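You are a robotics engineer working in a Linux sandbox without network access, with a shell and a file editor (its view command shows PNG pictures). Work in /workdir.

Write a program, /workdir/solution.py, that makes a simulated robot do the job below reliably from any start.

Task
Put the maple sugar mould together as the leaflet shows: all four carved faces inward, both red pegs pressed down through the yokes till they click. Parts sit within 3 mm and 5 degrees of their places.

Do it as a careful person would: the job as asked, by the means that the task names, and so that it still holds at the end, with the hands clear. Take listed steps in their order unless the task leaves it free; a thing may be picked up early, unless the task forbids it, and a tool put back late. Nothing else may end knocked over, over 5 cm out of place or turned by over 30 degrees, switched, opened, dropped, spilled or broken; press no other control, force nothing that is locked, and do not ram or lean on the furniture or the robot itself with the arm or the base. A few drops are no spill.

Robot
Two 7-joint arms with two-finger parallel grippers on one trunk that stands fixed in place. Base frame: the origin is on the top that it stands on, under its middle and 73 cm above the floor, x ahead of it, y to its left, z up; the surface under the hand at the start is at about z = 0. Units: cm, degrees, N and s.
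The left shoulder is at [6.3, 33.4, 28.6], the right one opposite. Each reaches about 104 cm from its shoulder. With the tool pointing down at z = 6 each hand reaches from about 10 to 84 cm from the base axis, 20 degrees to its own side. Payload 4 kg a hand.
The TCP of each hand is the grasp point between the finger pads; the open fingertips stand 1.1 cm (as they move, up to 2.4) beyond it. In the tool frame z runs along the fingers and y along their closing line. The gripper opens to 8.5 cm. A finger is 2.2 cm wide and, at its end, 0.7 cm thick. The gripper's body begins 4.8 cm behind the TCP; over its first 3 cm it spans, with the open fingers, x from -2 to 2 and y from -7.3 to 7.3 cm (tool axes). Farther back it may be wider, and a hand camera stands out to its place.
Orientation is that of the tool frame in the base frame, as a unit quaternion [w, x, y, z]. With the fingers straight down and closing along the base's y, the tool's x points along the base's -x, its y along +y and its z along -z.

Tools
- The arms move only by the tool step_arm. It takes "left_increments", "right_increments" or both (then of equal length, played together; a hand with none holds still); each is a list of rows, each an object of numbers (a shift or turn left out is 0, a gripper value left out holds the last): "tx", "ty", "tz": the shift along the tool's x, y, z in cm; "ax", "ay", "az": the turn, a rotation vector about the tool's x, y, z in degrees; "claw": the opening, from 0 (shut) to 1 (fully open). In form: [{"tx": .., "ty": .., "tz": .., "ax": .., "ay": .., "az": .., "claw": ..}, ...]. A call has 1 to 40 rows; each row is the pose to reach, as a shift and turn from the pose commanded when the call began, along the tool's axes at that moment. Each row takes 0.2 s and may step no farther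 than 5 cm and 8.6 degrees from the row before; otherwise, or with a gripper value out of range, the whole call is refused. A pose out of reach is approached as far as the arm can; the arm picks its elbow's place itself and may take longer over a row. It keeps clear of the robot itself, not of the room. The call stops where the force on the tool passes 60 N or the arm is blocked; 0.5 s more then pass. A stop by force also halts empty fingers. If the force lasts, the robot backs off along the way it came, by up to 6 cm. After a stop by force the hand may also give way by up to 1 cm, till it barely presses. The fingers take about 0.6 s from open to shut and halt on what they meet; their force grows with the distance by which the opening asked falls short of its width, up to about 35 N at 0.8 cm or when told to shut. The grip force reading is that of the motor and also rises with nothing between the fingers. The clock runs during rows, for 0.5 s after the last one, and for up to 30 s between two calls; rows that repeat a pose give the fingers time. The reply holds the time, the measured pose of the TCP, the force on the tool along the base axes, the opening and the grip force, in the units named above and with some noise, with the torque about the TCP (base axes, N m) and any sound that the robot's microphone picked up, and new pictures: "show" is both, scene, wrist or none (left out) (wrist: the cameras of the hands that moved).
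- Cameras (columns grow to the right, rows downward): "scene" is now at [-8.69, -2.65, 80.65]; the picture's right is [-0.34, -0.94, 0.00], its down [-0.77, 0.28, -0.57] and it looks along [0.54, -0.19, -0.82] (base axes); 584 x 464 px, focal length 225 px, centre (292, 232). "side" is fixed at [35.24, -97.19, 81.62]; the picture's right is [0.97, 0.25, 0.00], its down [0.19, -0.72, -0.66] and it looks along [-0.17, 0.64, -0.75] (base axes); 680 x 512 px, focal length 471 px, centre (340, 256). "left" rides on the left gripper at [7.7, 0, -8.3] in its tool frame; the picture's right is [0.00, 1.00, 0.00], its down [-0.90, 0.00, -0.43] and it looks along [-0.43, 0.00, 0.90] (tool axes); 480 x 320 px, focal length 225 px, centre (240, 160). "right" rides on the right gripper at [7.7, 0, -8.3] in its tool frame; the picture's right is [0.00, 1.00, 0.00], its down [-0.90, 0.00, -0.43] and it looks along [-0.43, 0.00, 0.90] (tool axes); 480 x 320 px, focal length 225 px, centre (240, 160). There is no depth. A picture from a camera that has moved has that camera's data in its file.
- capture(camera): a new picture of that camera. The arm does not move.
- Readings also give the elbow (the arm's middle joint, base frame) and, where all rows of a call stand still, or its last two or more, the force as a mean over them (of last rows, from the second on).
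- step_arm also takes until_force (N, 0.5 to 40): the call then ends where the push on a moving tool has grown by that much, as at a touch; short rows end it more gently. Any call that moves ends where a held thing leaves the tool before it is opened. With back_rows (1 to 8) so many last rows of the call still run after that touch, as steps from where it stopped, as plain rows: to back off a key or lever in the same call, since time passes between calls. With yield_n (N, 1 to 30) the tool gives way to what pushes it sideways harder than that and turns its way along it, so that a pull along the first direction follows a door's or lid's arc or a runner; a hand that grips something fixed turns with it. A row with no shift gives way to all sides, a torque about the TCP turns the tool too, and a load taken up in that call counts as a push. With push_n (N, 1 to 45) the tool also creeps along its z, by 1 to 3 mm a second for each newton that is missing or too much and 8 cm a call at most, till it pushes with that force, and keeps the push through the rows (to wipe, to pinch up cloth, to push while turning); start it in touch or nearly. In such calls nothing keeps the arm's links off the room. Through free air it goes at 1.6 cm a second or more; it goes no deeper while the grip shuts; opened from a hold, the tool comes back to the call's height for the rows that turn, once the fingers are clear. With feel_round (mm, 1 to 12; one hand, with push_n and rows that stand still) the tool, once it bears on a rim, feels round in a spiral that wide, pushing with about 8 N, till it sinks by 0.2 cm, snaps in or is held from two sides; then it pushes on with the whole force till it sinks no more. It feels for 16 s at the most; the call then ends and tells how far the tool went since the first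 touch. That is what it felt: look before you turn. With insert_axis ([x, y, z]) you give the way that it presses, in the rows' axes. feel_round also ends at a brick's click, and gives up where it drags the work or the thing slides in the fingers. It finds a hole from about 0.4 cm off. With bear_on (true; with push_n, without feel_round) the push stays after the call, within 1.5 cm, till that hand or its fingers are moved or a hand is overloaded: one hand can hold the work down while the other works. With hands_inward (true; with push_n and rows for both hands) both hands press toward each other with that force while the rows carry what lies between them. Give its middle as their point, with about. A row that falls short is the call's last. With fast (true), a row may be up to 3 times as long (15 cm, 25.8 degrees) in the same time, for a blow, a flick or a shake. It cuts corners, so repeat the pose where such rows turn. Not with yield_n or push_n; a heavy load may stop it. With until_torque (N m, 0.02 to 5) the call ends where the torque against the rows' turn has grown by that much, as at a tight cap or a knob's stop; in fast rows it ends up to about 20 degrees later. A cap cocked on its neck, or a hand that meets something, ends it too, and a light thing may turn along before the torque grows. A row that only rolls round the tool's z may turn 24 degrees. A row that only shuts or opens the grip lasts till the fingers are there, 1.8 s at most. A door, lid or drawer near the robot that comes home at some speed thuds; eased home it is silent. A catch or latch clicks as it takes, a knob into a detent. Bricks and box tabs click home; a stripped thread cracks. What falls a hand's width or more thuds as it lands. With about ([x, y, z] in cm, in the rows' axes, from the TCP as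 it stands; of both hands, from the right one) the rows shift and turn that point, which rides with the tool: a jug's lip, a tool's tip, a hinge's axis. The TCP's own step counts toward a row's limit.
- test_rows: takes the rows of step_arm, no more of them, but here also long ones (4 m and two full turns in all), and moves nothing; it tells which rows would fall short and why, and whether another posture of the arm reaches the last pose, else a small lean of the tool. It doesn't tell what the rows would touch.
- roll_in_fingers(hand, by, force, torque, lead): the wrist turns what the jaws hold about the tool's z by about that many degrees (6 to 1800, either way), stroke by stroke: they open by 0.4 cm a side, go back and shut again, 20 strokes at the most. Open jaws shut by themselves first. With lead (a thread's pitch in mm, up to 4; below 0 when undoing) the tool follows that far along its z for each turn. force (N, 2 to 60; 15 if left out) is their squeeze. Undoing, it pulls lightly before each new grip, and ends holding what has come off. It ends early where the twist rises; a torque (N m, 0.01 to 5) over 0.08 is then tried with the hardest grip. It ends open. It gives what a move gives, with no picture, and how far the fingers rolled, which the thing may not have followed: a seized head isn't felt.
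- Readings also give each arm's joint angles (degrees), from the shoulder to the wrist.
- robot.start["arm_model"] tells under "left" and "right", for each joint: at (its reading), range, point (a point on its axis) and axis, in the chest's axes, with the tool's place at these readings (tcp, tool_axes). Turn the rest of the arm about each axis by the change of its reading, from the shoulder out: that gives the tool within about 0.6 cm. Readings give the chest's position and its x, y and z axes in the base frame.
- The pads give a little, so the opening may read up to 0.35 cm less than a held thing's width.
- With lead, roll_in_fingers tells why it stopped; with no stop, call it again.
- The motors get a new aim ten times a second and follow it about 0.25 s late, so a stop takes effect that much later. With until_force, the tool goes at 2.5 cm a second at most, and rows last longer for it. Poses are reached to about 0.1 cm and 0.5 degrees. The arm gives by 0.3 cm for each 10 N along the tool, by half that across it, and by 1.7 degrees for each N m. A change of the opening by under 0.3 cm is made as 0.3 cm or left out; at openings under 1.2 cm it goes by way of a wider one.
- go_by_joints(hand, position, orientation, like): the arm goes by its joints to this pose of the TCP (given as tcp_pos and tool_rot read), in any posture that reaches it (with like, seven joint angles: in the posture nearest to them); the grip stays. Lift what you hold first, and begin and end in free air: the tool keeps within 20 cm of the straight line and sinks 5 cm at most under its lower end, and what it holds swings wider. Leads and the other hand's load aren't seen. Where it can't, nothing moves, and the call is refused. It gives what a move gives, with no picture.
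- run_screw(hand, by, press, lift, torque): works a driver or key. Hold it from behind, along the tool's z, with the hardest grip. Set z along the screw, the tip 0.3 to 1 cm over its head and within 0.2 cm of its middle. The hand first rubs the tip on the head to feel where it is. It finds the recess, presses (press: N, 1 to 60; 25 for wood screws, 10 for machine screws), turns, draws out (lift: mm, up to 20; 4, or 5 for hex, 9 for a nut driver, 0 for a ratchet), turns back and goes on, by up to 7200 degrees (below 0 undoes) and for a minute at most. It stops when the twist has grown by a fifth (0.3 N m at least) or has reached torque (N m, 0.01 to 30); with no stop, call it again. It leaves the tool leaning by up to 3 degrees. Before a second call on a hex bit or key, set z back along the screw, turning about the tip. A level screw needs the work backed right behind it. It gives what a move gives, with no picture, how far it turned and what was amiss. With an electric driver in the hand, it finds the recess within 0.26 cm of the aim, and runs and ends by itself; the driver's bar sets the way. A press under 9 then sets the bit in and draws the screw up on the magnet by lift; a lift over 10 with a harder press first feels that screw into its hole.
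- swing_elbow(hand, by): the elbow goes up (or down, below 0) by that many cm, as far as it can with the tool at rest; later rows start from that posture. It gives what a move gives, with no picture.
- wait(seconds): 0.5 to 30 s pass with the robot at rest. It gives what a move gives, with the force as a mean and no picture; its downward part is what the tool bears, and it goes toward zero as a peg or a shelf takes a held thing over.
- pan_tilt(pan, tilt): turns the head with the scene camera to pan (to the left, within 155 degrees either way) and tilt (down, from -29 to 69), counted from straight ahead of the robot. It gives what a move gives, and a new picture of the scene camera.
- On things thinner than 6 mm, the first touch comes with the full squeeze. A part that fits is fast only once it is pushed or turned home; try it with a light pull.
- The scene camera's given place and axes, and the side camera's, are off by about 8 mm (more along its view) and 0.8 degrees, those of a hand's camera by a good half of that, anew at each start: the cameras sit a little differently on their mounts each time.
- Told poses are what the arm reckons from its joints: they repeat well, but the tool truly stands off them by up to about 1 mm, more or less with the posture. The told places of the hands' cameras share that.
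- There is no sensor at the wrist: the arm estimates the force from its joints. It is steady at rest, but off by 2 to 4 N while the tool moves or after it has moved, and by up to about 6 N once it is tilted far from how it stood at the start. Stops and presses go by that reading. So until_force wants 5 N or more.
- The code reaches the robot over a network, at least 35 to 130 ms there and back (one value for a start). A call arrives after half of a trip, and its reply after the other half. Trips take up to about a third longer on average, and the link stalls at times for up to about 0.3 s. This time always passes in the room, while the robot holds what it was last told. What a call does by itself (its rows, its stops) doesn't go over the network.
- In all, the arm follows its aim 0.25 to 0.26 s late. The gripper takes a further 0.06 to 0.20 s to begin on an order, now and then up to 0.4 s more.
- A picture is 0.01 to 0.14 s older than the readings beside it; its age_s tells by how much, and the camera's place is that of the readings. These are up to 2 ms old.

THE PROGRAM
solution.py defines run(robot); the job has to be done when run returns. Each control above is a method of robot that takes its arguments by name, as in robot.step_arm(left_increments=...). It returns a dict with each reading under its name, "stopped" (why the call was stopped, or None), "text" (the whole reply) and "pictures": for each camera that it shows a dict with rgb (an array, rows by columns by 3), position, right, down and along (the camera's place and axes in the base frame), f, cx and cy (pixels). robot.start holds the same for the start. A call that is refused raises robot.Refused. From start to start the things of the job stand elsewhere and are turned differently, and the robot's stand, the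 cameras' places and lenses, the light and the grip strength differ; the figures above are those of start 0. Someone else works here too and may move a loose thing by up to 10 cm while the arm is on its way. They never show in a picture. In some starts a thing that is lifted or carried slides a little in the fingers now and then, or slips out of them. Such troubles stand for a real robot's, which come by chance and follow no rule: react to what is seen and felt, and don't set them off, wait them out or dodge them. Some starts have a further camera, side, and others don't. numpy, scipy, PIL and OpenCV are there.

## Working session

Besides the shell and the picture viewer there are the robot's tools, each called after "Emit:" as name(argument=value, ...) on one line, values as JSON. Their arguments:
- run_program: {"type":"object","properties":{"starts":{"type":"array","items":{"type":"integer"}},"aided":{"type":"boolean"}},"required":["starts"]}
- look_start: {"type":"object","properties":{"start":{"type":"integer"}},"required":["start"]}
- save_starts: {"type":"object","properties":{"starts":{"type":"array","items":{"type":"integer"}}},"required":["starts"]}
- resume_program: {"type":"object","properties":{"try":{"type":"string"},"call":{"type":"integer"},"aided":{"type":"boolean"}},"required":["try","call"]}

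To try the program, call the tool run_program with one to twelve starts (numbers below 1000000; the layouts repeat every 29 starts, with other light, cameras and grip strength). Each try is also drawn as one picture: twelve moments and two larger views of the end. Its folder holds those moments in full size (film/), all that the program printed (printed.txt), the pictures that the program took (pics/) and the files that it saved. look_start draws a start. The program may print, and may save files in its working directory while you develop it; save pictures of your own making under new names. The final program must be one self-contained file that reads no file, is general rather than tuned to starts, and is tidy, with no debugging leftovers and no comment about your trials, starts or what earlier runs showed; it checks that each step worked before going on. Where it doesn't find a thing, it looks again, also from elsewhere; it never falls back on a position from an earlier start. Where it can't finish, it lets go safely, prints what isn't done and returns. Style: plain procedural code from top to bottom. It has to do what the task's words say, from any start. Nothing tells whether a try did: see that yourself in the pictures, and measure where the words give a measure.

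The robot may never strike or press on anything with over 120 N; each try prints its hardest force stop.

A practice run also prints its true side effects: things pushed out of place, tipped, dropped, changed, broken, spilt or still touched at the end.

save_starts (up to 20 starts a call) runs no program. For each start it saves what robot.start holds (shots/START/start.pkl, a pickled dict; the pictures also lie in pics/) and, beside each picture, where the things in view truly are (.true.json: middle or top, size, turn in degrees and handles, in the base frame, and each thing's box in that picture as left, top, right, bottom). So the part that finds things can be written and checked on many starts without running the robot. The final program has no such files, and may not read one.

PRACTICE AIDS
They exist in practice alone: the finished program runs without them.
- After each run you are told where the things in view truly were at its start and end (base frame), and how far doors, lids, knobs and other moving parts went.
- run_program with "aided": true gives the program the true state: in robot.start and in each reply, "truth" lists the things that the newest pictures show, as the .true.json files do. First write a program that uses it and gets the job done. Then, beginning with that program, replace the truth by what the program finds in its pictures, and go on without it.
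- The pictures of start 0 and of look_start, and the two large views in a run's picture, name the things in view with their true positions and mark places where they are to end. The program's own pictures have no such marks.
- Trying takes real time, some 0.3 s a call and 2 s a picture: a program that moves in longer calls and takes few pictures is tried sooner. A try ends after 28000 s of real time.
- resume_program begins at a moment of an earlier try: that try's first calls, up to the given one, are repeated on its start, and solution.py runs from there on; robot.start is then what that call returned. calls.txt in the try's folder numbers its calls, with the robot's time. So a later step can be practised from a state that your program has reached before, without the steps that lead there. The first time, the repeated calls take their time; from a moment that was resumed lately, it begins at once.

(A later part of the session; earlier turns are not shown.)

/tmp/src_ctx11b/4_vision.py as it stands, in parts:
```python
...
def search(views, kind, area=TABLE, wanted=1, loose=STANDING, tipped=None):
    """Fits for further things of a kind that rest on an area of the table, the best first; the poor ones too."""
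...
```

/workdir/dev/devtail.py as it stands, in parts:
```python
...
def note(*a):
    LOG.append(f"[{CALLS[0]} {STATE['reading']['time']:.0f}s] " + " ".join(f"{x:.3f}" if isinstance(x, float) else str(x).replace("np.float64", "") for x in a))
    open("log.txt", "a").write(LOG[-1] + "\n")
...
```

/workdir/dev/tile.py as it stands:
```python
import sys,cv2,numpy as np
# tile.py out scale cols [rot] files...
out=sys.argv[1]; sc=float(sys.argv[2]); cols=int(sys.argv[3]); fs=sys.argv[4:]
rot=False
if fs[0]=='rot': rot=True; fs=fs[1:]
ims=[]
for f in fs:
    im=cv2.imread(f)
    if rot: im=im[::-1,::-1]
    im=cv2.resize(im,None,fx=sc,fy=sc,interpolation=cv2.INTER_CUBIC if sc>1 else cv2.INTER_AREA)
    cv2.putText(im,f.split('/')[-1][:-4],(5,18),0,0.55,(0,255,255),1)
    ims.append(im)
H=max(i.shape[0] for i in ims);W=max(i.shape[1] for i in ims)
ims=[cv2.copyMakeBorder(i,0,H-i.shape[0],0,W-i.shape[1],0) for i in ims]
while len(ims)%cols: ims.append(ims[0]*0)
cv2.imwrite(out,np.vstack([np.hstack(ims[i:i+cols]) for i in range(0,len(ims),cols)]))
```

View /tmp/b.png

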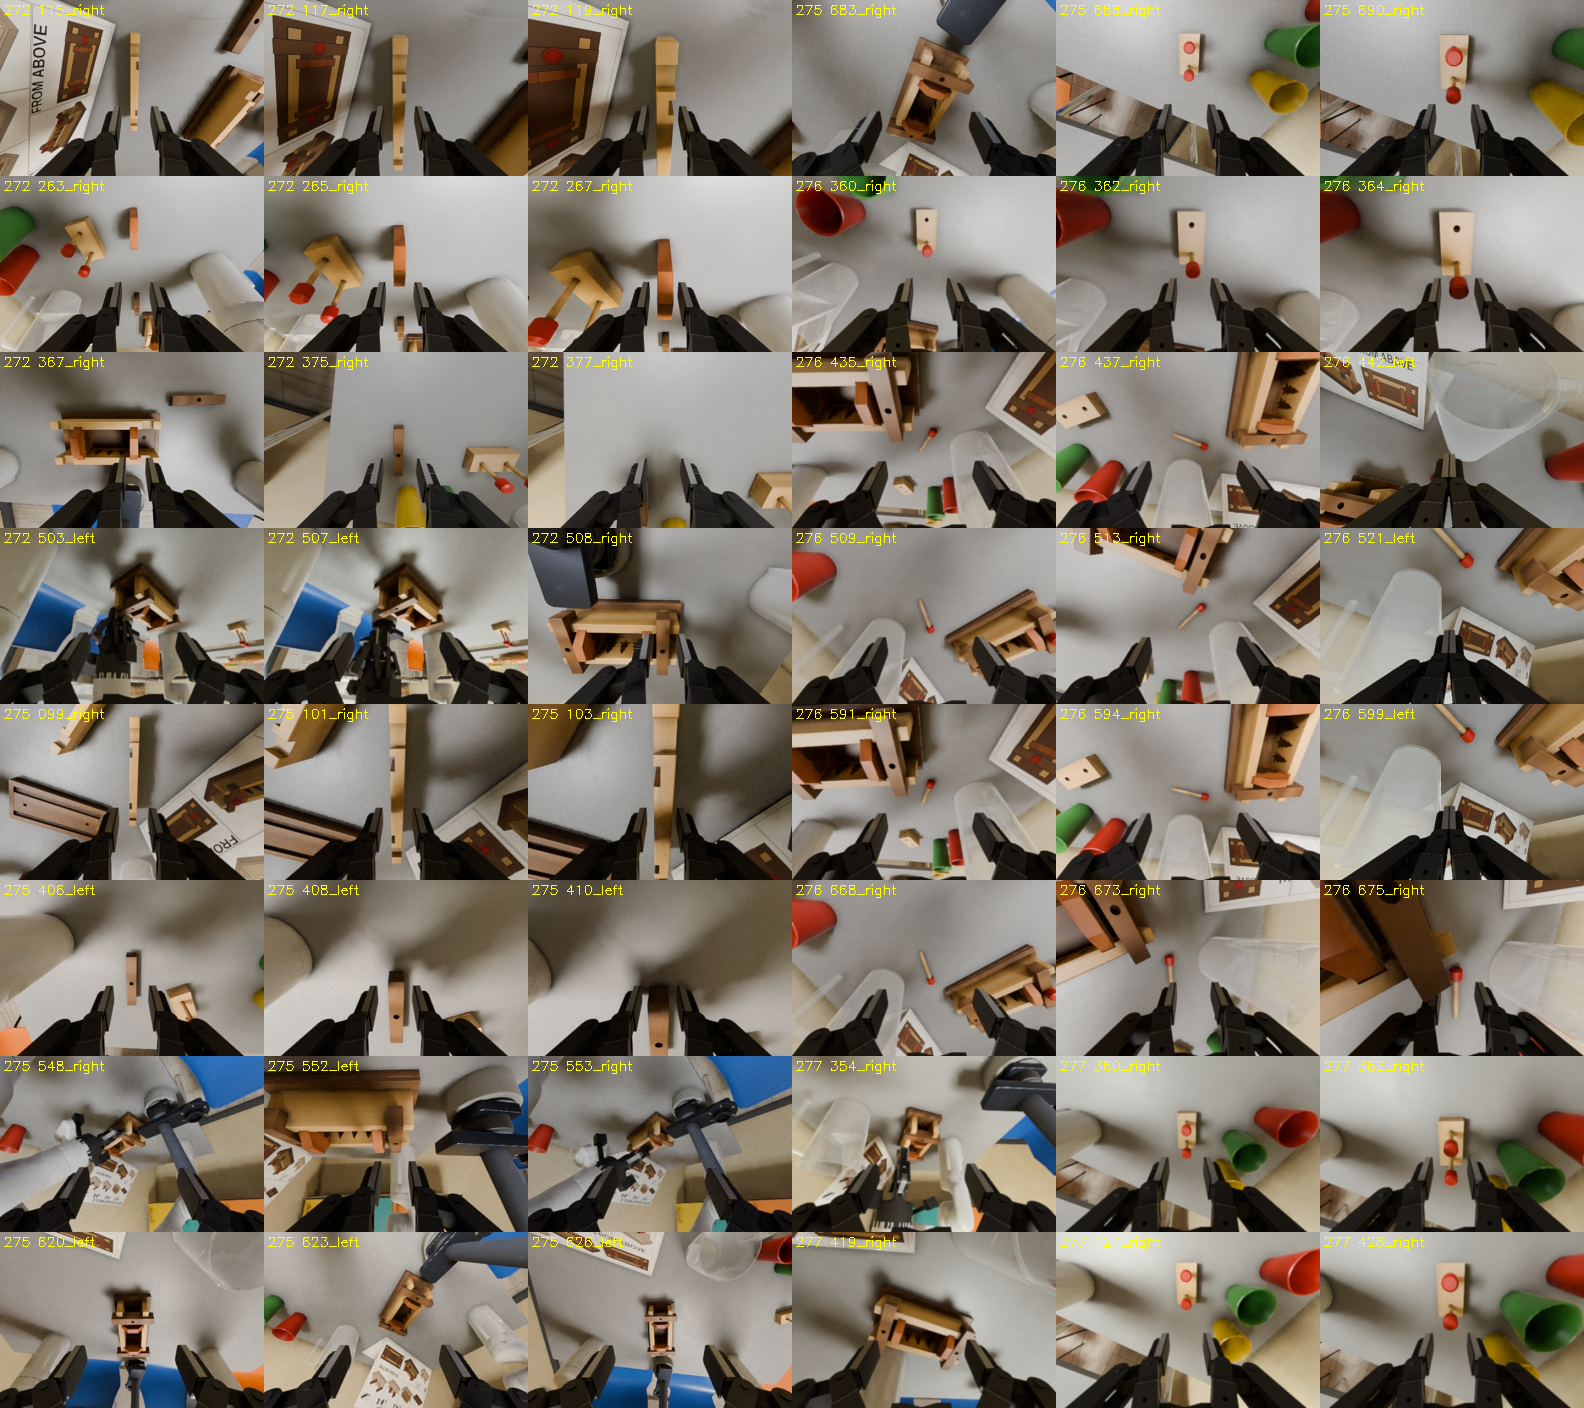

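```bash
cd /workdir; python3 dev/tile.py /tmp/a.png 0.8 4 runs/030_start271/pics/{420_left,426_left,433_left,439_left,445_left,451_left,456_left,459_left,419_right,425_right,432_right,438_right,444_right,450_right,455_right,458_right}.png; sed -n 412,466p runs/030_start271/calls.txt | awk '{printf "%s:%s:%s ", $1,$2,substr($4,1,4)}'
```

```text
412:1055.0:capt 413:1055.1:capt 414:1073.2:go_b 415:1080.2:go_b 416:1081.4:step 417:1085.3:go_b 418:1089.2:go_b 419:1103.1:go_b 420:1103.2:capt 421:1105.9:go_b 422:1106.0:capt 423:1108.8:go_b 424:1108.9:capt 425:1115.0:go_b 426:1115.2:capt 427:1120.0:go_b 428:1120.1:capt 429:1130.1:go_b 430:1130.2:capt 431:1135.5:go_b 432:1135.6:capt 433:1140.1:go_b 434:1140.2:capt 435:1141.5:go_b 436:1155.4:go_b 437:1157.2:step 438:1157.3:capt 439:1160.0:go_b 440:1160.2:capt 441:1162.9:go_b 442:1163.0:capt 443:1169.2:go_b 444:1169.3:capt 445:1174.1:go_b 446:1174.3:capt 447:1184.2:go_b 448:1184.3:capt 449:1189.5:go_b 450:1189.6:capt 451:1194.2:go_b 452:1194.3:capt 453:1204.9:go_b 454:1212.0:go_b 455:1212.2:capt 456:1213.0:go_b 457:1217.2:go_b 458:1217.3:capt 459:1218.3:go_b 460:1226.8:go_b 461:1227.0:capt 462:1238.4:go_b 463:1241.9:go_b 464:1244.7:go_b 465:1250.4:go_b 466:1250.5:capt 
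```

View /tmp/a.png

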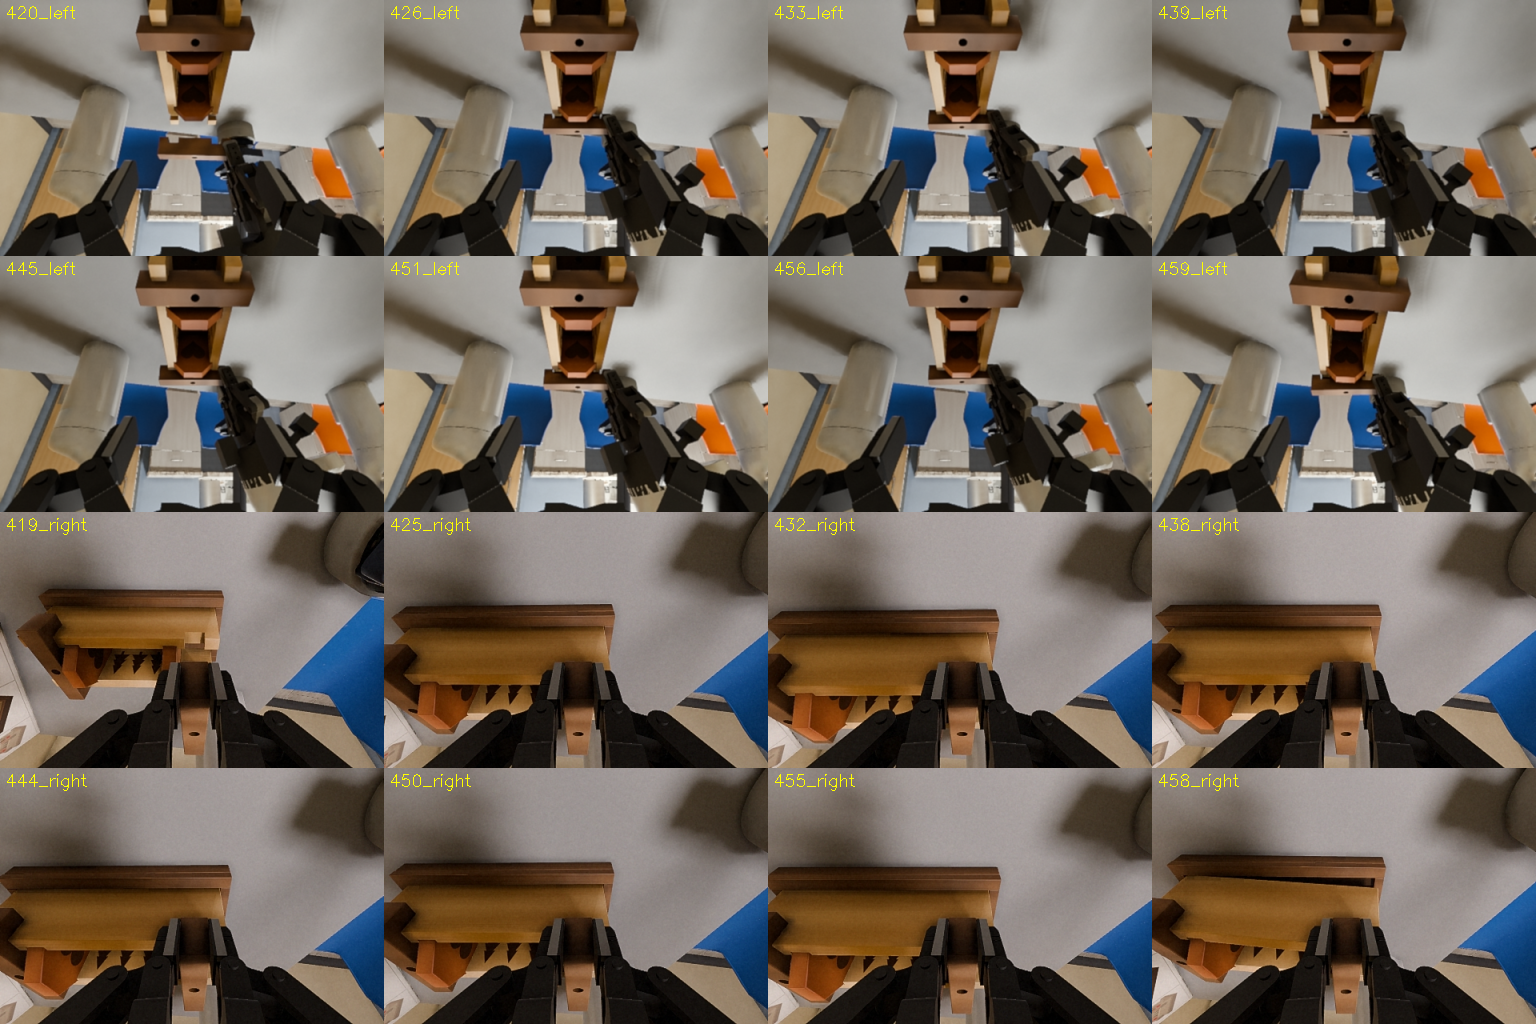

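```bash
cd /workdir; cat > /tmp/q10.py <<'E'
import re,glob,collections,numpy as np
C=collections.Counter()
for f in sorted(glob.glob('/workdir/runs/0*/log.txt')):
    if int(f.split('/')[-2][:3])<17: continue
    kind=None; seq=[]; out=[]; n=0
    L=open(f).read().split('\n')
    for i,l in enumerate(L):
        m=re.search(r'\] plan (\w+) .* (mould|stage) ',l)
        if m:
            if seq: out.append((kind,seq))
            kind=m[1]; seq=[]; felt=False
        if ' last ' in l: last=l.split('last')[1]; felt=False
        if ' felt ' in l: felt=True
        m=re.search(r'\] down (\d+) \[(.*?)\] (\S+)',l)
        if m and kind=='yoke':
            t=np.array(m[2].split(),float); mo=re.findall(r'\(\(?([\d.]+)\)?, (\d+)\)',L[i-1])
            seq.append((int(m[1]),'F' if felt else '-',round(float(m[3]),2),round(t[4],1),[float(a) for a,b in mo[1:3]],len(mo)-5))
    if seq: out.append((kind,seq))
    for k,s in out:
        C[(s[0][5],len(s),s[0][1])]+=1
        if len(s)>1: print(f.split('/')[-2],'yoke#',s[0][5],[x[1:5] for x in s])
print(sorted(C.items()))
E
python3 /tmp/q10.py | sed 's/np.float64//g' | cut -c1-260
```

```text
017_start26 yoke# 1 [('-', 1.38, (7.4), [0.83, 0.92]), ('-', 0.02, (0.1), [0.74, 0.94])]
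018_start100 yoke# 2 [('F', 0.98, (1.1), [0.94, 0.83]), ('F', 0.82, (0.4), [0.93, 0.82]), ('F', 1.08, (0.1), [0.94, 0.8]), ('F', 0.88, (0.2), [0.93, 0.83]), ('F', 0.47, (0.6), [0.94, 0.74])]
018_start101 yoke# 2 [('-', 1.41, (7.5), [0.74, 0.85]), ('F', 0.49, (0.3), [0.74, 0.88])]
018_start110 yoke# 2 [('F', 1.79, (4.5), [0.79, 0.78]), ('F', 1.08, (0.3), [0.85, 0.79]), ('F', 1.07, (0.3), [0.83, 0.8]), ('F', 1.04, (0.1), [0.84, 0.8]), ('F', 1.09, (0.3), [0.81, 0.81]), ('F', 1.83, (4.8), [0.81, 0.81]), ('F', 1.09, (0.4), [0.86, 0.78]), ('
018_start111 yoke# 2 [('-', 1.18, (-6.7), [0.86, 0.89]), ('-', -0.0, (-0.0), [0.81, 0.88])]
019_start118 yoke# 2 [('-', 1.33, (7.0), [0.94, 0.83]), ('F', 0.74, (3.6), [0.95, 0.89]), ('F', 0.09, (-0.1), [0.95, 0.88])]
019_start119 yoke# 1 [('-', 1.27, (5.8), [0.83, 0.67]), ('-', 0.17, (0.0), [0.83, 0.67])]
019_start121 yoke# 1 [('-', 0.95, (5.6), [0.76, 0.84]), ('-', 0.04, (-0.1), [0.78, 0.88])]
024_start200 yoke# 2 [('-', 1.42, (7.5), [0.81, 0.88]), ('-', 0.06, (0.3), [0.64, 0.79])]
024_start202 yoke# 1 [('-', 1.33, (7.2), [0.87, 0.74]), ('-', -0.03, (0.1), [0.83, 0.89])]
024_start206 yoke# 2 [('-', 1.36, (-6.9), [0.86, 0.86]), ('F', 0.12, (-0.3), [0.89, 0.86])]
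024_start209 yoke# 2 [('-', 1.38, (7.1), [0.92, 0.9]), ('F', 0.12, (0.2), [0.92, 0.93])]
024_start211 yoke# 1 [('-', 1.3, (6.3), [0.92, 0.91]), ('-', 0.12, (-0.1), [0.94, 0.91])]
024_start211 yoke# 2 [('-', 1.31, (6.5), [0.88, 0.84]), ('-', 0.04, (-0.0), [0.86, 0.86])]
025_start212 yoke# 2 [('-', 1.28, (-5.3), [0.83, 0.83]), ('-', 0.42, (-0.2), [0.8, 0.85])]
025_start213 yoke# 2 [('-', 1.34, (-6.6), [0.76, 0.93]), ('-', 0.15, (-0.2), [0.8, 0.89])]
025_start214 yoke# 2 [('-', 1.32, (6.9), [0.91, 0.92]), ('-', 0.13, (0.2), [0.92, 0.91])]
025_start215 yoke# 1 [('-', 1.3, (-6.8), [0.8, 0.83]), ('F', 0.06, (-0.6), [0.79, 0.74])]
025_start216 yoke# 2 [('F', 0.86, (0.4), [0.94, 0.91]), ('F', 0.82, (0.3), [0.93, 0.9]), ('F', 0.9, (-0.1), [0.91, 0.91]), ('-', 1.02, (1.8), [0.93, 0.91]), ('F', 0.94, (0.2), [0.9, 0.91]), ('F', 0.88, (0.2), [0.92, 0.92]), ('F', 1.07, (1.9), [0.91, 0.93]), ('
025_start217 yoke# 2 [('-', 1.37, (-6.6), [0.95, 0.89]), ('-', 0.09, (-0.3), [0.96, 0.91])]
026_start224 yoke# 1 [('-', 1.34, (-7.2), [0.8, 0.81]), ('-', 0.01, (-0.0), [0.66, 0.83])]
026_start226 yoke# 2 [('-', 1.98, (5.4), [0.87, 0.83]), ('F', 0.11, (0.3), [0.86, 0.91])]
026_start228 yoke# 1 [('-', 1.33, (-7.4), [0.74, 0.84]), ('-', 0.02, (0.0), [0.85, 0.94])]
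026_start229 yoke# 1 [('F', 0.9, (0.4), [0.8, 0.84]), ('F', 0.04, (0.3), [0.82, 0.85])]
026_start235 yoke# 2 [('-', 0.85, (-3.0), [0.7, 0.8]), ('-', 0.03, (-0.0), [0.73, 0.82])]
028_start240 yoke# 2 [('-', 1.37, (7.8), [0.76, 0.78]), ('F', 0.04, (0.5), [0.89, 0.81])]
028_start250 yoke# 1 [('-', 1.37, (7.1), [0.87, 0.79]), ('-', -0.0, (0.1), [0.88, 0.74])]
028_start254 yoke# 1 [('-', 1.37, (8.1), [0.64, 0.78]), ('F', -0.03, (0.2), [0.8, 0.84])]
029_start258 yoke# 2 [('-', 1.41, (7.5), [0.75, 0.76]), ('-', 0.02, (0.3), [0.72, 0.75])]
029_start262 yoke# 2 [('-', 0.71, (4.0), [0.88, 0.86]), ('-', 0.04, (-0.1), [0.86, 0.88])]
029_start326 yoke# 2 [('-', 1.43, (7.6), [0.86, 0.87]), ('-', 0.9, (1.1), [0.79, 0.58]), ('-', 0.79, (0.2), [0.83, 0.55]), ('F', 1.18, (1.2), [0.92, 0.91]), ('F', 0.22, (0.6), [0.85, 0.91])]
[((1, 1, '-'), 44), ((1, 1, 'F'), 38), ((1, 2, '-'), 10), ((1, 2, 'F'), 1), ((2, 1, '-'), 50), ((2, 1, 'F'), 22), ((2, 2, '-'), 15), ((2, 3, '-'), 1), ((2, 5, '-'), 1), ((2, 5, 'F'), 1), ((2, 13, 'F'), 2)]
```

```bash
cd /workdir && ls && wc -l src/*.py solution.py && cmp solution.py runs/030_start266/solution.py && echo same
```

```text
dev
pics
runs
shots
solution.py
src
start0
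    68 src/1_head.py
   166 src/2_shapes.py
   370 src/3_arm.py
   538 src/4_vision.py
   393 src/5_look.py
   255 src/6_plan.py
   412 src/7_work.py
  2175 solution.py
  4377 total
same
```

```bash
cd /workdir && cat src/7_work.py
```

```text
# ---------------------------------------------------------------- taking a part


def true_tool(view, wanted):
    """The pose to ask for so that the tool comes to the wanted one, going by what a fit made of this view."""
    return tool_pose(view["hand"]) @ inverse(view_tool(view)) @ wanted


def step_down_to(hand, target):
    """The arm ignores very small changes of its aim, so each aim is reached from a little above."""
    return move(hand, raised(target, 0.4), target, stride=0.6, until_force=14)


def come_above(hand, posture):
    """Takes a hand to where its work begins, by way of its parking place if need be."""
    arrived = make_room(hand) and travel(hand, posture)
    if arrived is None:
        arrived = park(hand) and travel(hand, posture)
    STATE["no way"] = arrived is None
    return arrived


def check_around(view):
    """Tells whether the loose things in a picture still stand where they did."""
    things = [thing for thing in loose_ones(*LOOSE, "tumbler") if gap(eye(view), thing["pose"])[0] < 42]
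    before = [thing["pose"] for thing in things]
    fit([dict(view)], [(thing, NUDGED) for thing in things], (4, 3, 2))
    for thing, frame in zip(things, before):
        thing["pose"] = frame
    note("around", [(t["kind"], round(t["match"], 2), int(t["count"])) for t in things if t["count"] > 60])
    return is_as_known(things, 0.25)


def refit(view, thing, spread=NUDGED):
    """Brings a loose part's pose up to date; tells whether it is still about where it was, unless it is hidden."""
    fit([view], [(thing, spread)], (6, 4, 3, 2, 1.5))
    note("refit", thing["kind"], twist(thing["pose"]), thing["match"], thing["count"])
    least = 0.45 if thing["kind"] == "peg" else 0.6
    return thing["count"] < 20 or thing["match"] > 0.28 and is_as_known([thing], least)


def is_held(thing):
    return width(thing["hand"]) > thing["width"] - 0.6


def pick(thing, grip):
    """Takes a part and lifts it clear of everything; tells whether it is in the hand."""
    hand, (thing["pose"], posture, rise, opening) = grip["hand"], grip["stops"][0]
    set_opening(hand, opening)
    if not come_above(hand, posture):
        return False
    view = look(hand)
    if not (refit(view, thing) and check_around(view)):
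        return False
    for height in (4, 0):
        stops = [true_tool(view, backed(thing["pose"] @ grip["tool"], height + more)) for more in (1.5, 0)]
        if not move(hand, *stops, stride=0.6, until_force=10):
            return False
        view = look(hand)
        if not refit(view, thing, SETTLED) and (height or thing["match"] < 0.2):
            return False
    set_opening(hand, 0)
    off = twist(inverse(view_tool(view)) @ thing["pose"] @ grip["tool"])
    note("picked", off, width(hand))
    if abs(width(hand) - grip["width"]) > 0.45:
        set_opening(hand, opening)
        return False
    held = pose(off[:3] * [1, 0, 1], off[3:] * [0, 1, 0]) @ inverse(grip["tool"])
    thing.update(hand=hand, gripped=held, held=held, width=grip["width"])
    start = tool_pose(hand)
    if move(hand, backed(start, 4), stride=0.6):
        move(hand, backed(start, rise), stride=1.5)
    return is_held(thing)


def find_slide(views, thing):
    """Finds whether a part has slid or turned between the pads, and tells how far. A long slide needs more proof."""
    pads = pose((0, 0, fingertip(thing["width"]) - 0.7))

    def fit_from(x, z, angle, *wider):
        thing["held"] = pads @ pose((x, 0, z), (0, angle, 0)) @ inverse(pads) @ thing["gripped"]
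        fit([dict(view, told=view["told"] @ view["jitter"], jitter=np.eye(4)) for view in views], [(thing, SLID)],
            wider + REACHES)
        is_free = not is_in_mould(apply(pose_in(views[0], thing), SHAPES[thing["kind"]]["skin"]))
        merit = is_free * thing["match"] * thing["count"] / (thing["count"] + 30)
        return merit, farthest(thing["kind"], thing["held"], thing["gripped"]), thing["held"]

    lengthwise = thing["gripped"][[0, 2], SHAPES[thing["kind"]]["size"].argmax()]
    fits, near = [fit_from(0, 0, 0)], grid((-0.6, 0, 0.6), (-0.6, 0, 0.6, 1.2), range(-18, 19, 6))
    if thing["match"] < 0.72:
        fits += [fit_from(*start) for start in near]
    if max(entry[0] for entry in fits) < 0.5:
        fits += [fit_from(*start, 12, 9, 6) for start in near]
        fits += [fit_from(*start) for start in grid((-1.2, -0.4, 0.4, 1.2), (0, 0.8, 1.6, 2.4), range(-32, 33, 8))]
        fits += [fit_from(*far * lengthwise, angle) for far, angle in grid(np.arange(-4.8, 5, 0.4), (-5, 0, 5))]
    merit, far, held = max(fits, key=lambda entry: entry[0] - 0.05 * entry[1] + 0.06 * (entry is fits[0]))
    slide = twist(held @ inverse(thing["gripped"]))
    slid = merit > 0.45 and far > 0.2
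    note("SLID" if slid else "held", slide, merit, fits[0][0], thing["count"], len(fits), far)
    if slid:
        thing["gripped"] = pose(slide[:3] * [1, 0, 1], slide[3:] * [0, 1, 0]) @ thing["gripped"]
    thing["held"] = thing["gripped"]
    return far * slid


def look_at_held(thing):
    """Pictures of a held part by the working hand and, if there is one, by the watching hand."""
    views = [look(thing["hand"])]
    if thing["watched"]:
        views.append(dict(look(other_hand(thing["hand"])), partner=views[0]))
    return views


def let_go(thing, opening, rise):
    """Opens the fingers a little and takes the hand straight up."""
    hand = thing["hand"]
    thing.update(pose=tool_pose(hand) @ thing["held"], hand=None, misses=0)
    set_opening(hand, opening)
    start = tool_pose(hand)
    return move(hand, raised(start, 2.5), stride=0.6) and move(hand, raised(start, rise), stride=1.5)


def put_down(thing, grip):
    """Sets a held part on the table; tells whether it stands there as meant."""
    hand, (frame, posture, rise, opening) = thing["hand"], grip["stops"][-1]
    if not (come_above(hand, posture) and is_held(thing)):
        return False
    thing["watched"] = watch(thing, rise)
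    views = look_at_held(thing)
    if not (is_held(thing) and check_around(views[0])):
        return False
    find_slide(views, thing)
    target = frame @ inverse(thing["held"])
    for _ in range(2):
        if is_held(thing) and tool_pose(hand)[2, 3] > target[2, 3] + 0.6 \
                and move(hand, raised(target, 1), stride=0.6, until_force=8):
            move(hand, raised(target, -0.2), stride=0.1, until_force=6)
    note("put down", tool_pose(hand)[2, 3] - target[2, 3])
    if not is_held(thing) or tool_pose(hand)[2, 3] > target[2, 3] + 4:
        return False
    let_go(thing, opening, rise)
    thing["pose"] = frame
    return refit(look(hand), thing)


def push_clear(part):
    """Pushes a part that can't be taken where it lies to where there is more room; tells whether there was a way."""
    plan = plan_push(part)
    if not plan:
        return False
    hand, tool, posture, shift, on_top = plan
    note("PUSH", hand, twist(tool), shift, on_top)
    STATE["trying"] = [(hand, tool)]
    STATE["cramped"].append(middle_of(part))
    set_opening(hand, 0)
    if come_above(hand, posture) and refit(look(hand), part) and move(hand, raised(tool, 1), stride=0.6, until_force=8):
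        touched = not move(hand, raised(tool, -0.6 * on_top), stride=0.15, until_force=6)
        if touched == on_top:
            start = raised(tool_pose(hand), -0.3 * on_top)
            move(hand, start, pose(shift) @ start, stride=0.4, until_force=15 + 10 * on_top)
            note("pushed", tool_pose(hand)[:3, 3] - tool[:3, 3], force(hand))
            move(hand, pose(-0.5 * unit(shift) + [0, 0, on_top]) @ tool_pose(hand))
    return True


# ---------------------------------------------------------------- putting a part in its place

# How high above its place a part first has to fit between the others.
ENTRY = {"side": 0.8, "end": 5.8, "yoke": 1.0, "peg": 7.7}
# A part that stands no higher than this above its place is caught by it, and settles when it is let go.
ENGAGED = {"side": 0.4, "end": 0.7, "yoke": 0.68, "peg": 0.5}
# Changes of the aim for one try after another: along the part's x and y, and about its z.
TRIES = [(0, 0, 0), (0.08, 0, 0), (-0.08, 0, 0), (0, 0.07, 0), (0, -0.07, 0), (0.04, 0, 0.6), (-0.04, 0, -0.6),
         (0.1, 0.08, 0), (-0.1, -0.08, 0), (0.1, -0.08, 0), (-0.1, 0.08, 0), (0.18, 0, 0), (-0.18, 0, 0)]


def seat_for(kind, goal):
    """Where a part has to enter, going by how the parts that take it stand."""
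    if kind == "side":
        return goal
    if kind == "peg":
        holes = [apply(yoke["pose"], (0, 0, 3)) for yoke in of_kind("yoke")]
        hole = min(holes, key=lambda hole: np.linalg.norm(hole - goal[:3, 3]))
        return pose((*(hole - goal[:3, 3])[:2], 0)) @ goal
    slots = []
    for side in of_kind("side"):
        along = apply(inverse(base_pose() @ side["place"]), goal[:3, 3])[0]
        slots.append(apply(inverse(goal) @ side["pose"], (along, 0, 6.6)))
    (x, y, _), (length, skew, _) = (slots[0] + slots[1]) / 2, slots[0] - slots[1]
    return goal @ pose((x, y, 0), (0, 0, np.degrees(np.arctan(skew / length))))


def look_at_work(thing, may_slide=True):
    """The working hand's picture after a fit; None if the part or the mould is no longer about where it was."""
    if not is_held(thing):
        return None
    views = look_at_held(thing)
    if may_slide:
        follow_base(views)
        if find_slide(views, thing) > 2.5:
            return None
    thing["held"] = thing["gripped"]
    fit_mould(views, [(thing, WATCHED if thing["watched"] else FIRM)])
    note("mould", [(round(t["match"], 2), int(t["count"])) for t in of_kind("base") + placed_parts() + [thing]], twist(thing["held"] @ inverse(thing["gripped"])))
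    others = [part for part in placed_parts() if part["kind"] != "peg"]
    is_met = thing["count"] < SEEN or thing["match"] > 0.35
    return views[0] if is_met and is_as_known(of_kind("base"), 0.4) and is_as_known(others, 0.25) else None


def feel_in(thing, height):
    """Slides a part to and fro on the rim that it has met, with the tool at this height, so that it can sink in.

    All but a peg go only along their y and about their z, which doesn't rock the sides in their grooves.
    """
    hand, phases = thing["hand"], np.radians(np.arange(0, 361, 10))
    frame = raised(tool_pose(hand), height - tool_pose(hand)[2, 3]) @ thing["held"]
    along, across, turn = (0.2, 0.2, 0) if thing["kind"] == "peg" else (0, 0.2, 1.2)
    stops = [frame @ pose((x, y, 0), (0, 0, yaw)) @ inverse(thing["held"])
             for x, y, yaw in np.sin(phases[:, None] * [4, 3, 1]) * [along, across, turn]]
    return move(hand, *stops, until_force=20)


def put_in(thing, grip, place):
    """Lowers a held part into its place and lets go; tells whether it sits there."""
    hand, kind, (goal, posture, rise, opening) = thing["hand"], thing["kind"], grip["stops"][-1]
    goal = inverse(base_pose()) @ goal
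    entry = ENTRY[kind] - PROUD * (kind == "peg")
    if not (come_above(hand, posture) and is_held(thing)):
        return False
    thing["watched"] = watch(thing, rise)
    thing["misses"] += 1
    view = look_at_work(thing)
    for number, (x, y, yaw) in enumerate(TRIES):
        for height in (1.6, 0.9)[number > 0:] + (0.5,):
            if not view:
                return False
            wanted = seat_for(kind, base_pose() @ goal) @ pose((x, y, entry + height), (0, 0, yaw))
            note("miss", twist(inverse(view_tool(view) @ thing["held"]) @ wanted))
            target = true_tool(view, wanted @ inverse(thing["held"]))
            view = step_down_to(hand, target) and (look_at_work(thing) if height > 0.5 else view)
        start = tool_pose(hand)
        note("last", twist(inverse(start @ thing["held"]) @ target @ thing["held"]))
        if not view:
            return False
        entered = move(hand, raised(start, -1.0), stride=0.1, until_force=7)
        if not entered and is_held(thing) and feel_in(thing, min(tool_pose(hand)[2, 3] - 0.1, start[2, 3] - 0.65)):
            note("felt", tool_pose(hand)[2, 3] - start[2, 3], force(hand))
            entered = move(hand, raised(start, -1.1), stride=0.1, until_force=6)
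        if entered:
            move(hand, raised(start, -0.6 - entry), stride=0.25, until_force=8)
        view = look_at_work(thing, may_slide=start[2, 3] - tool_pose(hand)[2, 3] < 2)
        if not view:
            return False
        off = inverse(base_pose() @ goal) @ view_tool(view) @ thing["held"]
        lift = (apply(off, SHAPES[kind]["skin"]) - SHAPES[kind]["skin"])[:, 2]
        note("down", number, twist(off), lift.max(), force(hand))
        if np.abs(lift).max() < ENGAGED[kind]:
            break
        view = move(hand, raised(start, 1.2), stride=0.5) and look_at_work(thing)
    else:
        return False
    let_go(thing, opening, rise)
    thing["place"] = place
    refind_mould([look(each) for each in HANDS if each == hand or thing["watched"]])
    return thing["place"] is place


def press(peg):
    """Presses a peg down with the shut fingertips. One that won't click has missed its hole, and loses its place."""
    options = touches(apply(base_pose() @ peg["place"], (0, 0, 9.5)), thing_obstacles([peg]), 7)
    if not options:
        return
    _, hand, tool, posture = options[0]
    STATE["trying"] = [(hand, tool)]
    tool = inverse(base_pose()) @ tool
    set_opening(hand, 0)
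    if not come_above(hand, posture):
        return
    view = look(hand)
    follow_base([view])
    if not is_as_known(of_kind("base"), 0.5):
        return
    home = true_tool(view, base_pose() @ tool)
    step_down_to(hand, raised(home, 1.6))
    for preload, stir in ((0, 0), (0, 0.15), (0.4, 0.3)):
        move(hand, raised(home, -0.3), stride=0.1, until_force=6)
        note("touch", tool_pose(hand)[2, 3] - home[2, 3], force(hand))
        if stir:
            touch = raised(tool_pose(hand), -0.1)
            move(hand, *(pose(stir * way) @ touch for way in np.tile(around(8), (2, 1))), raised(touch, -preload))
        move(hand, raised(tool_pose(hand), -2.4), stride=0.1, until_force=38)
        height = tool_pose(hand)[2, 3] - home[2, 3]
        is_heard = any(sound in STATE["reading"]["text"] for sound in ("snap", "click"))
        peg["clicked"] = is_heard or stir > 0 and abs(height) < 0.2
        note("pressed", height, force(hand), peg["clicked"])
        move(hand, raised(home, 1.2), stride=0.5)
        if peg["clicked"]:
            break
    move(hand, raised(home, 7))
    if not peg["clicked"] and 0.4 < height < 1.4:
        peg.update(pose=raised(base_pose() @ peg["place"], height), place=None)


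# ---------------------------------------------------------------- the job

MOST_STEPS, MOST_FAILURES = 120, 20


def next_step():
    """Does the next thing that the mould needs; tells whether that went as meant."""
    for peg in placed_parts():
        if peg["kind"] == "peg" and not peg["clicked"] and not held_parts():
            press(peg)
            if peg["place"] is not None:
                return peg["clicked"]
    kind = next(kind for kind in PLACES if free_places(kind))
    for part in loose_ones(kind):
        if not part["faced"]:
            find_carving(part)
    fallen = [part for part in loose_ones(*PLACES) if is_fallen(part) and (part["kind"] == kind or is_on_mould(part))]
    fallen.sort(key=lambda part: -middle_of(part)[2])
    for parts in [held_parts()] if held_parts() else [[part] for part in fallen] + [loose_ones(kind)]:
        plan = plan_move(kind, parts, ROOMY)
        if not plan and any(push_clear(part) for part in parts if not part["hand"]):
            return False
        if not plan: note("NO PLAN", kind)
        plan = plan or plan_move(kind, parts, BRUSHING)
        if plan:
            break
    else:
        return False
    part, grip, place = plan
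    note("plan", kind, grip["hand"], grip["cost"], twist(grip["tool"]), "stage" if place is None else "mould", twist(grip["stops"][-1][0]))
    STATE["trying"] = [(grip["hand"], stop[0] @ grip["tool"]) for stop in grip["stops"]]
    if not (part["hand"] or pick(part, grip)):
        return False
    if place is not None:
        return put_in(part, grip, place)
    is_suspect = part["misses"] >= 2 or part["kind"] != kind
    return put_down(part, grip) and not is_suspect


def back_off():
    """After a failure: notes where it was and what fell, and takes the hands up from among the things."""
    STATE["shunned"] += STATE["trying"]
    hands = [hand for hand, _ in STATE["trying"][:1]]
    spots = STATE["spots"]
    nearby = (spots[-1] if spots else base_pose()[:3, 3]) + 8 * around(5)[2 * len(spots) % 5]
    spots.append(np.r_[tool_pose(hands[0])[:2, 3], 0] if hands else nearby)
    forget([part for part in held_parts() if not is_held(part)])
    for hand in hands:
        move(hand, raised(tool_pose(hand), max(0, 21 - tool_pose(hand)[2, 3])), stride=1.5)


def is_done():
    return not any(map(free_places, PLACES)) and all(peg["clicked"] for peg in of_kind("peg"))


def work():
    """Goes step by step, and looks at everything anew after each failure."""
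    sure, failures = False, 0
    for _ in range(MOST_STEPS):
        STATE.update({"trying": [], "no way": False})
        if not sure:
            sure = find_everything()
            failures += not sure
        elif is_done():
            refind_mould(look_round(base_pose()[:3, 3], 34))
            if is_done():
                return
            back_off()
            sure = False
        elif not next_step():
            note("FAILED")
            back_off()
            failures += 0.25 if STATE["no way"] else 1
            is_over_mould = held_parts() and np.linalg.norm(STATE["spots"][-1] - base_pose()[:3, 3]) < 14
            sure = STATE["no way"] or is_over_mould and refind_mould([look(hand) for hand in HANDS])
        if failures > STOP_AFTER:
            return


def clear_hands():
    """Sets down what is still held, on a free spot or else right below, and parks both hands."""
    for part in held_parts():
        hand, grip = part["hand"], move_anywhere(part)
        if grip:
            put_down(part, grip)
        if part["hand"]:
            drop = lowest(part["kind"], tool_pose(hand) @ part["held"])
            move(hand, raised(tool_pose(hand), -drop), stride=0.5, until_force=6)
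            let_go(part, part["width"] + ROOMY[0], CARRY)
    for hand in HANDS:
        make_room(hand)


def run(robot):
    get_ready(robot)
    for stage in (work, clear_hands):
        try:
            stage()
        except robot.Refused as refusal:
            print("The robot refused a move:", refusal)
    for kind in PLACES:
        if free_places(kind):
            print(f"Not done: {len(free_places(kind))} of the 2 {kind}s not in place.")
    if not all(peg["clicked"] for peg in placed_parts() if peg["kind"] == "peg"):
        print("Not done: a peg has not clicked.")
    if is_done():
        print("The mould is together.")
```

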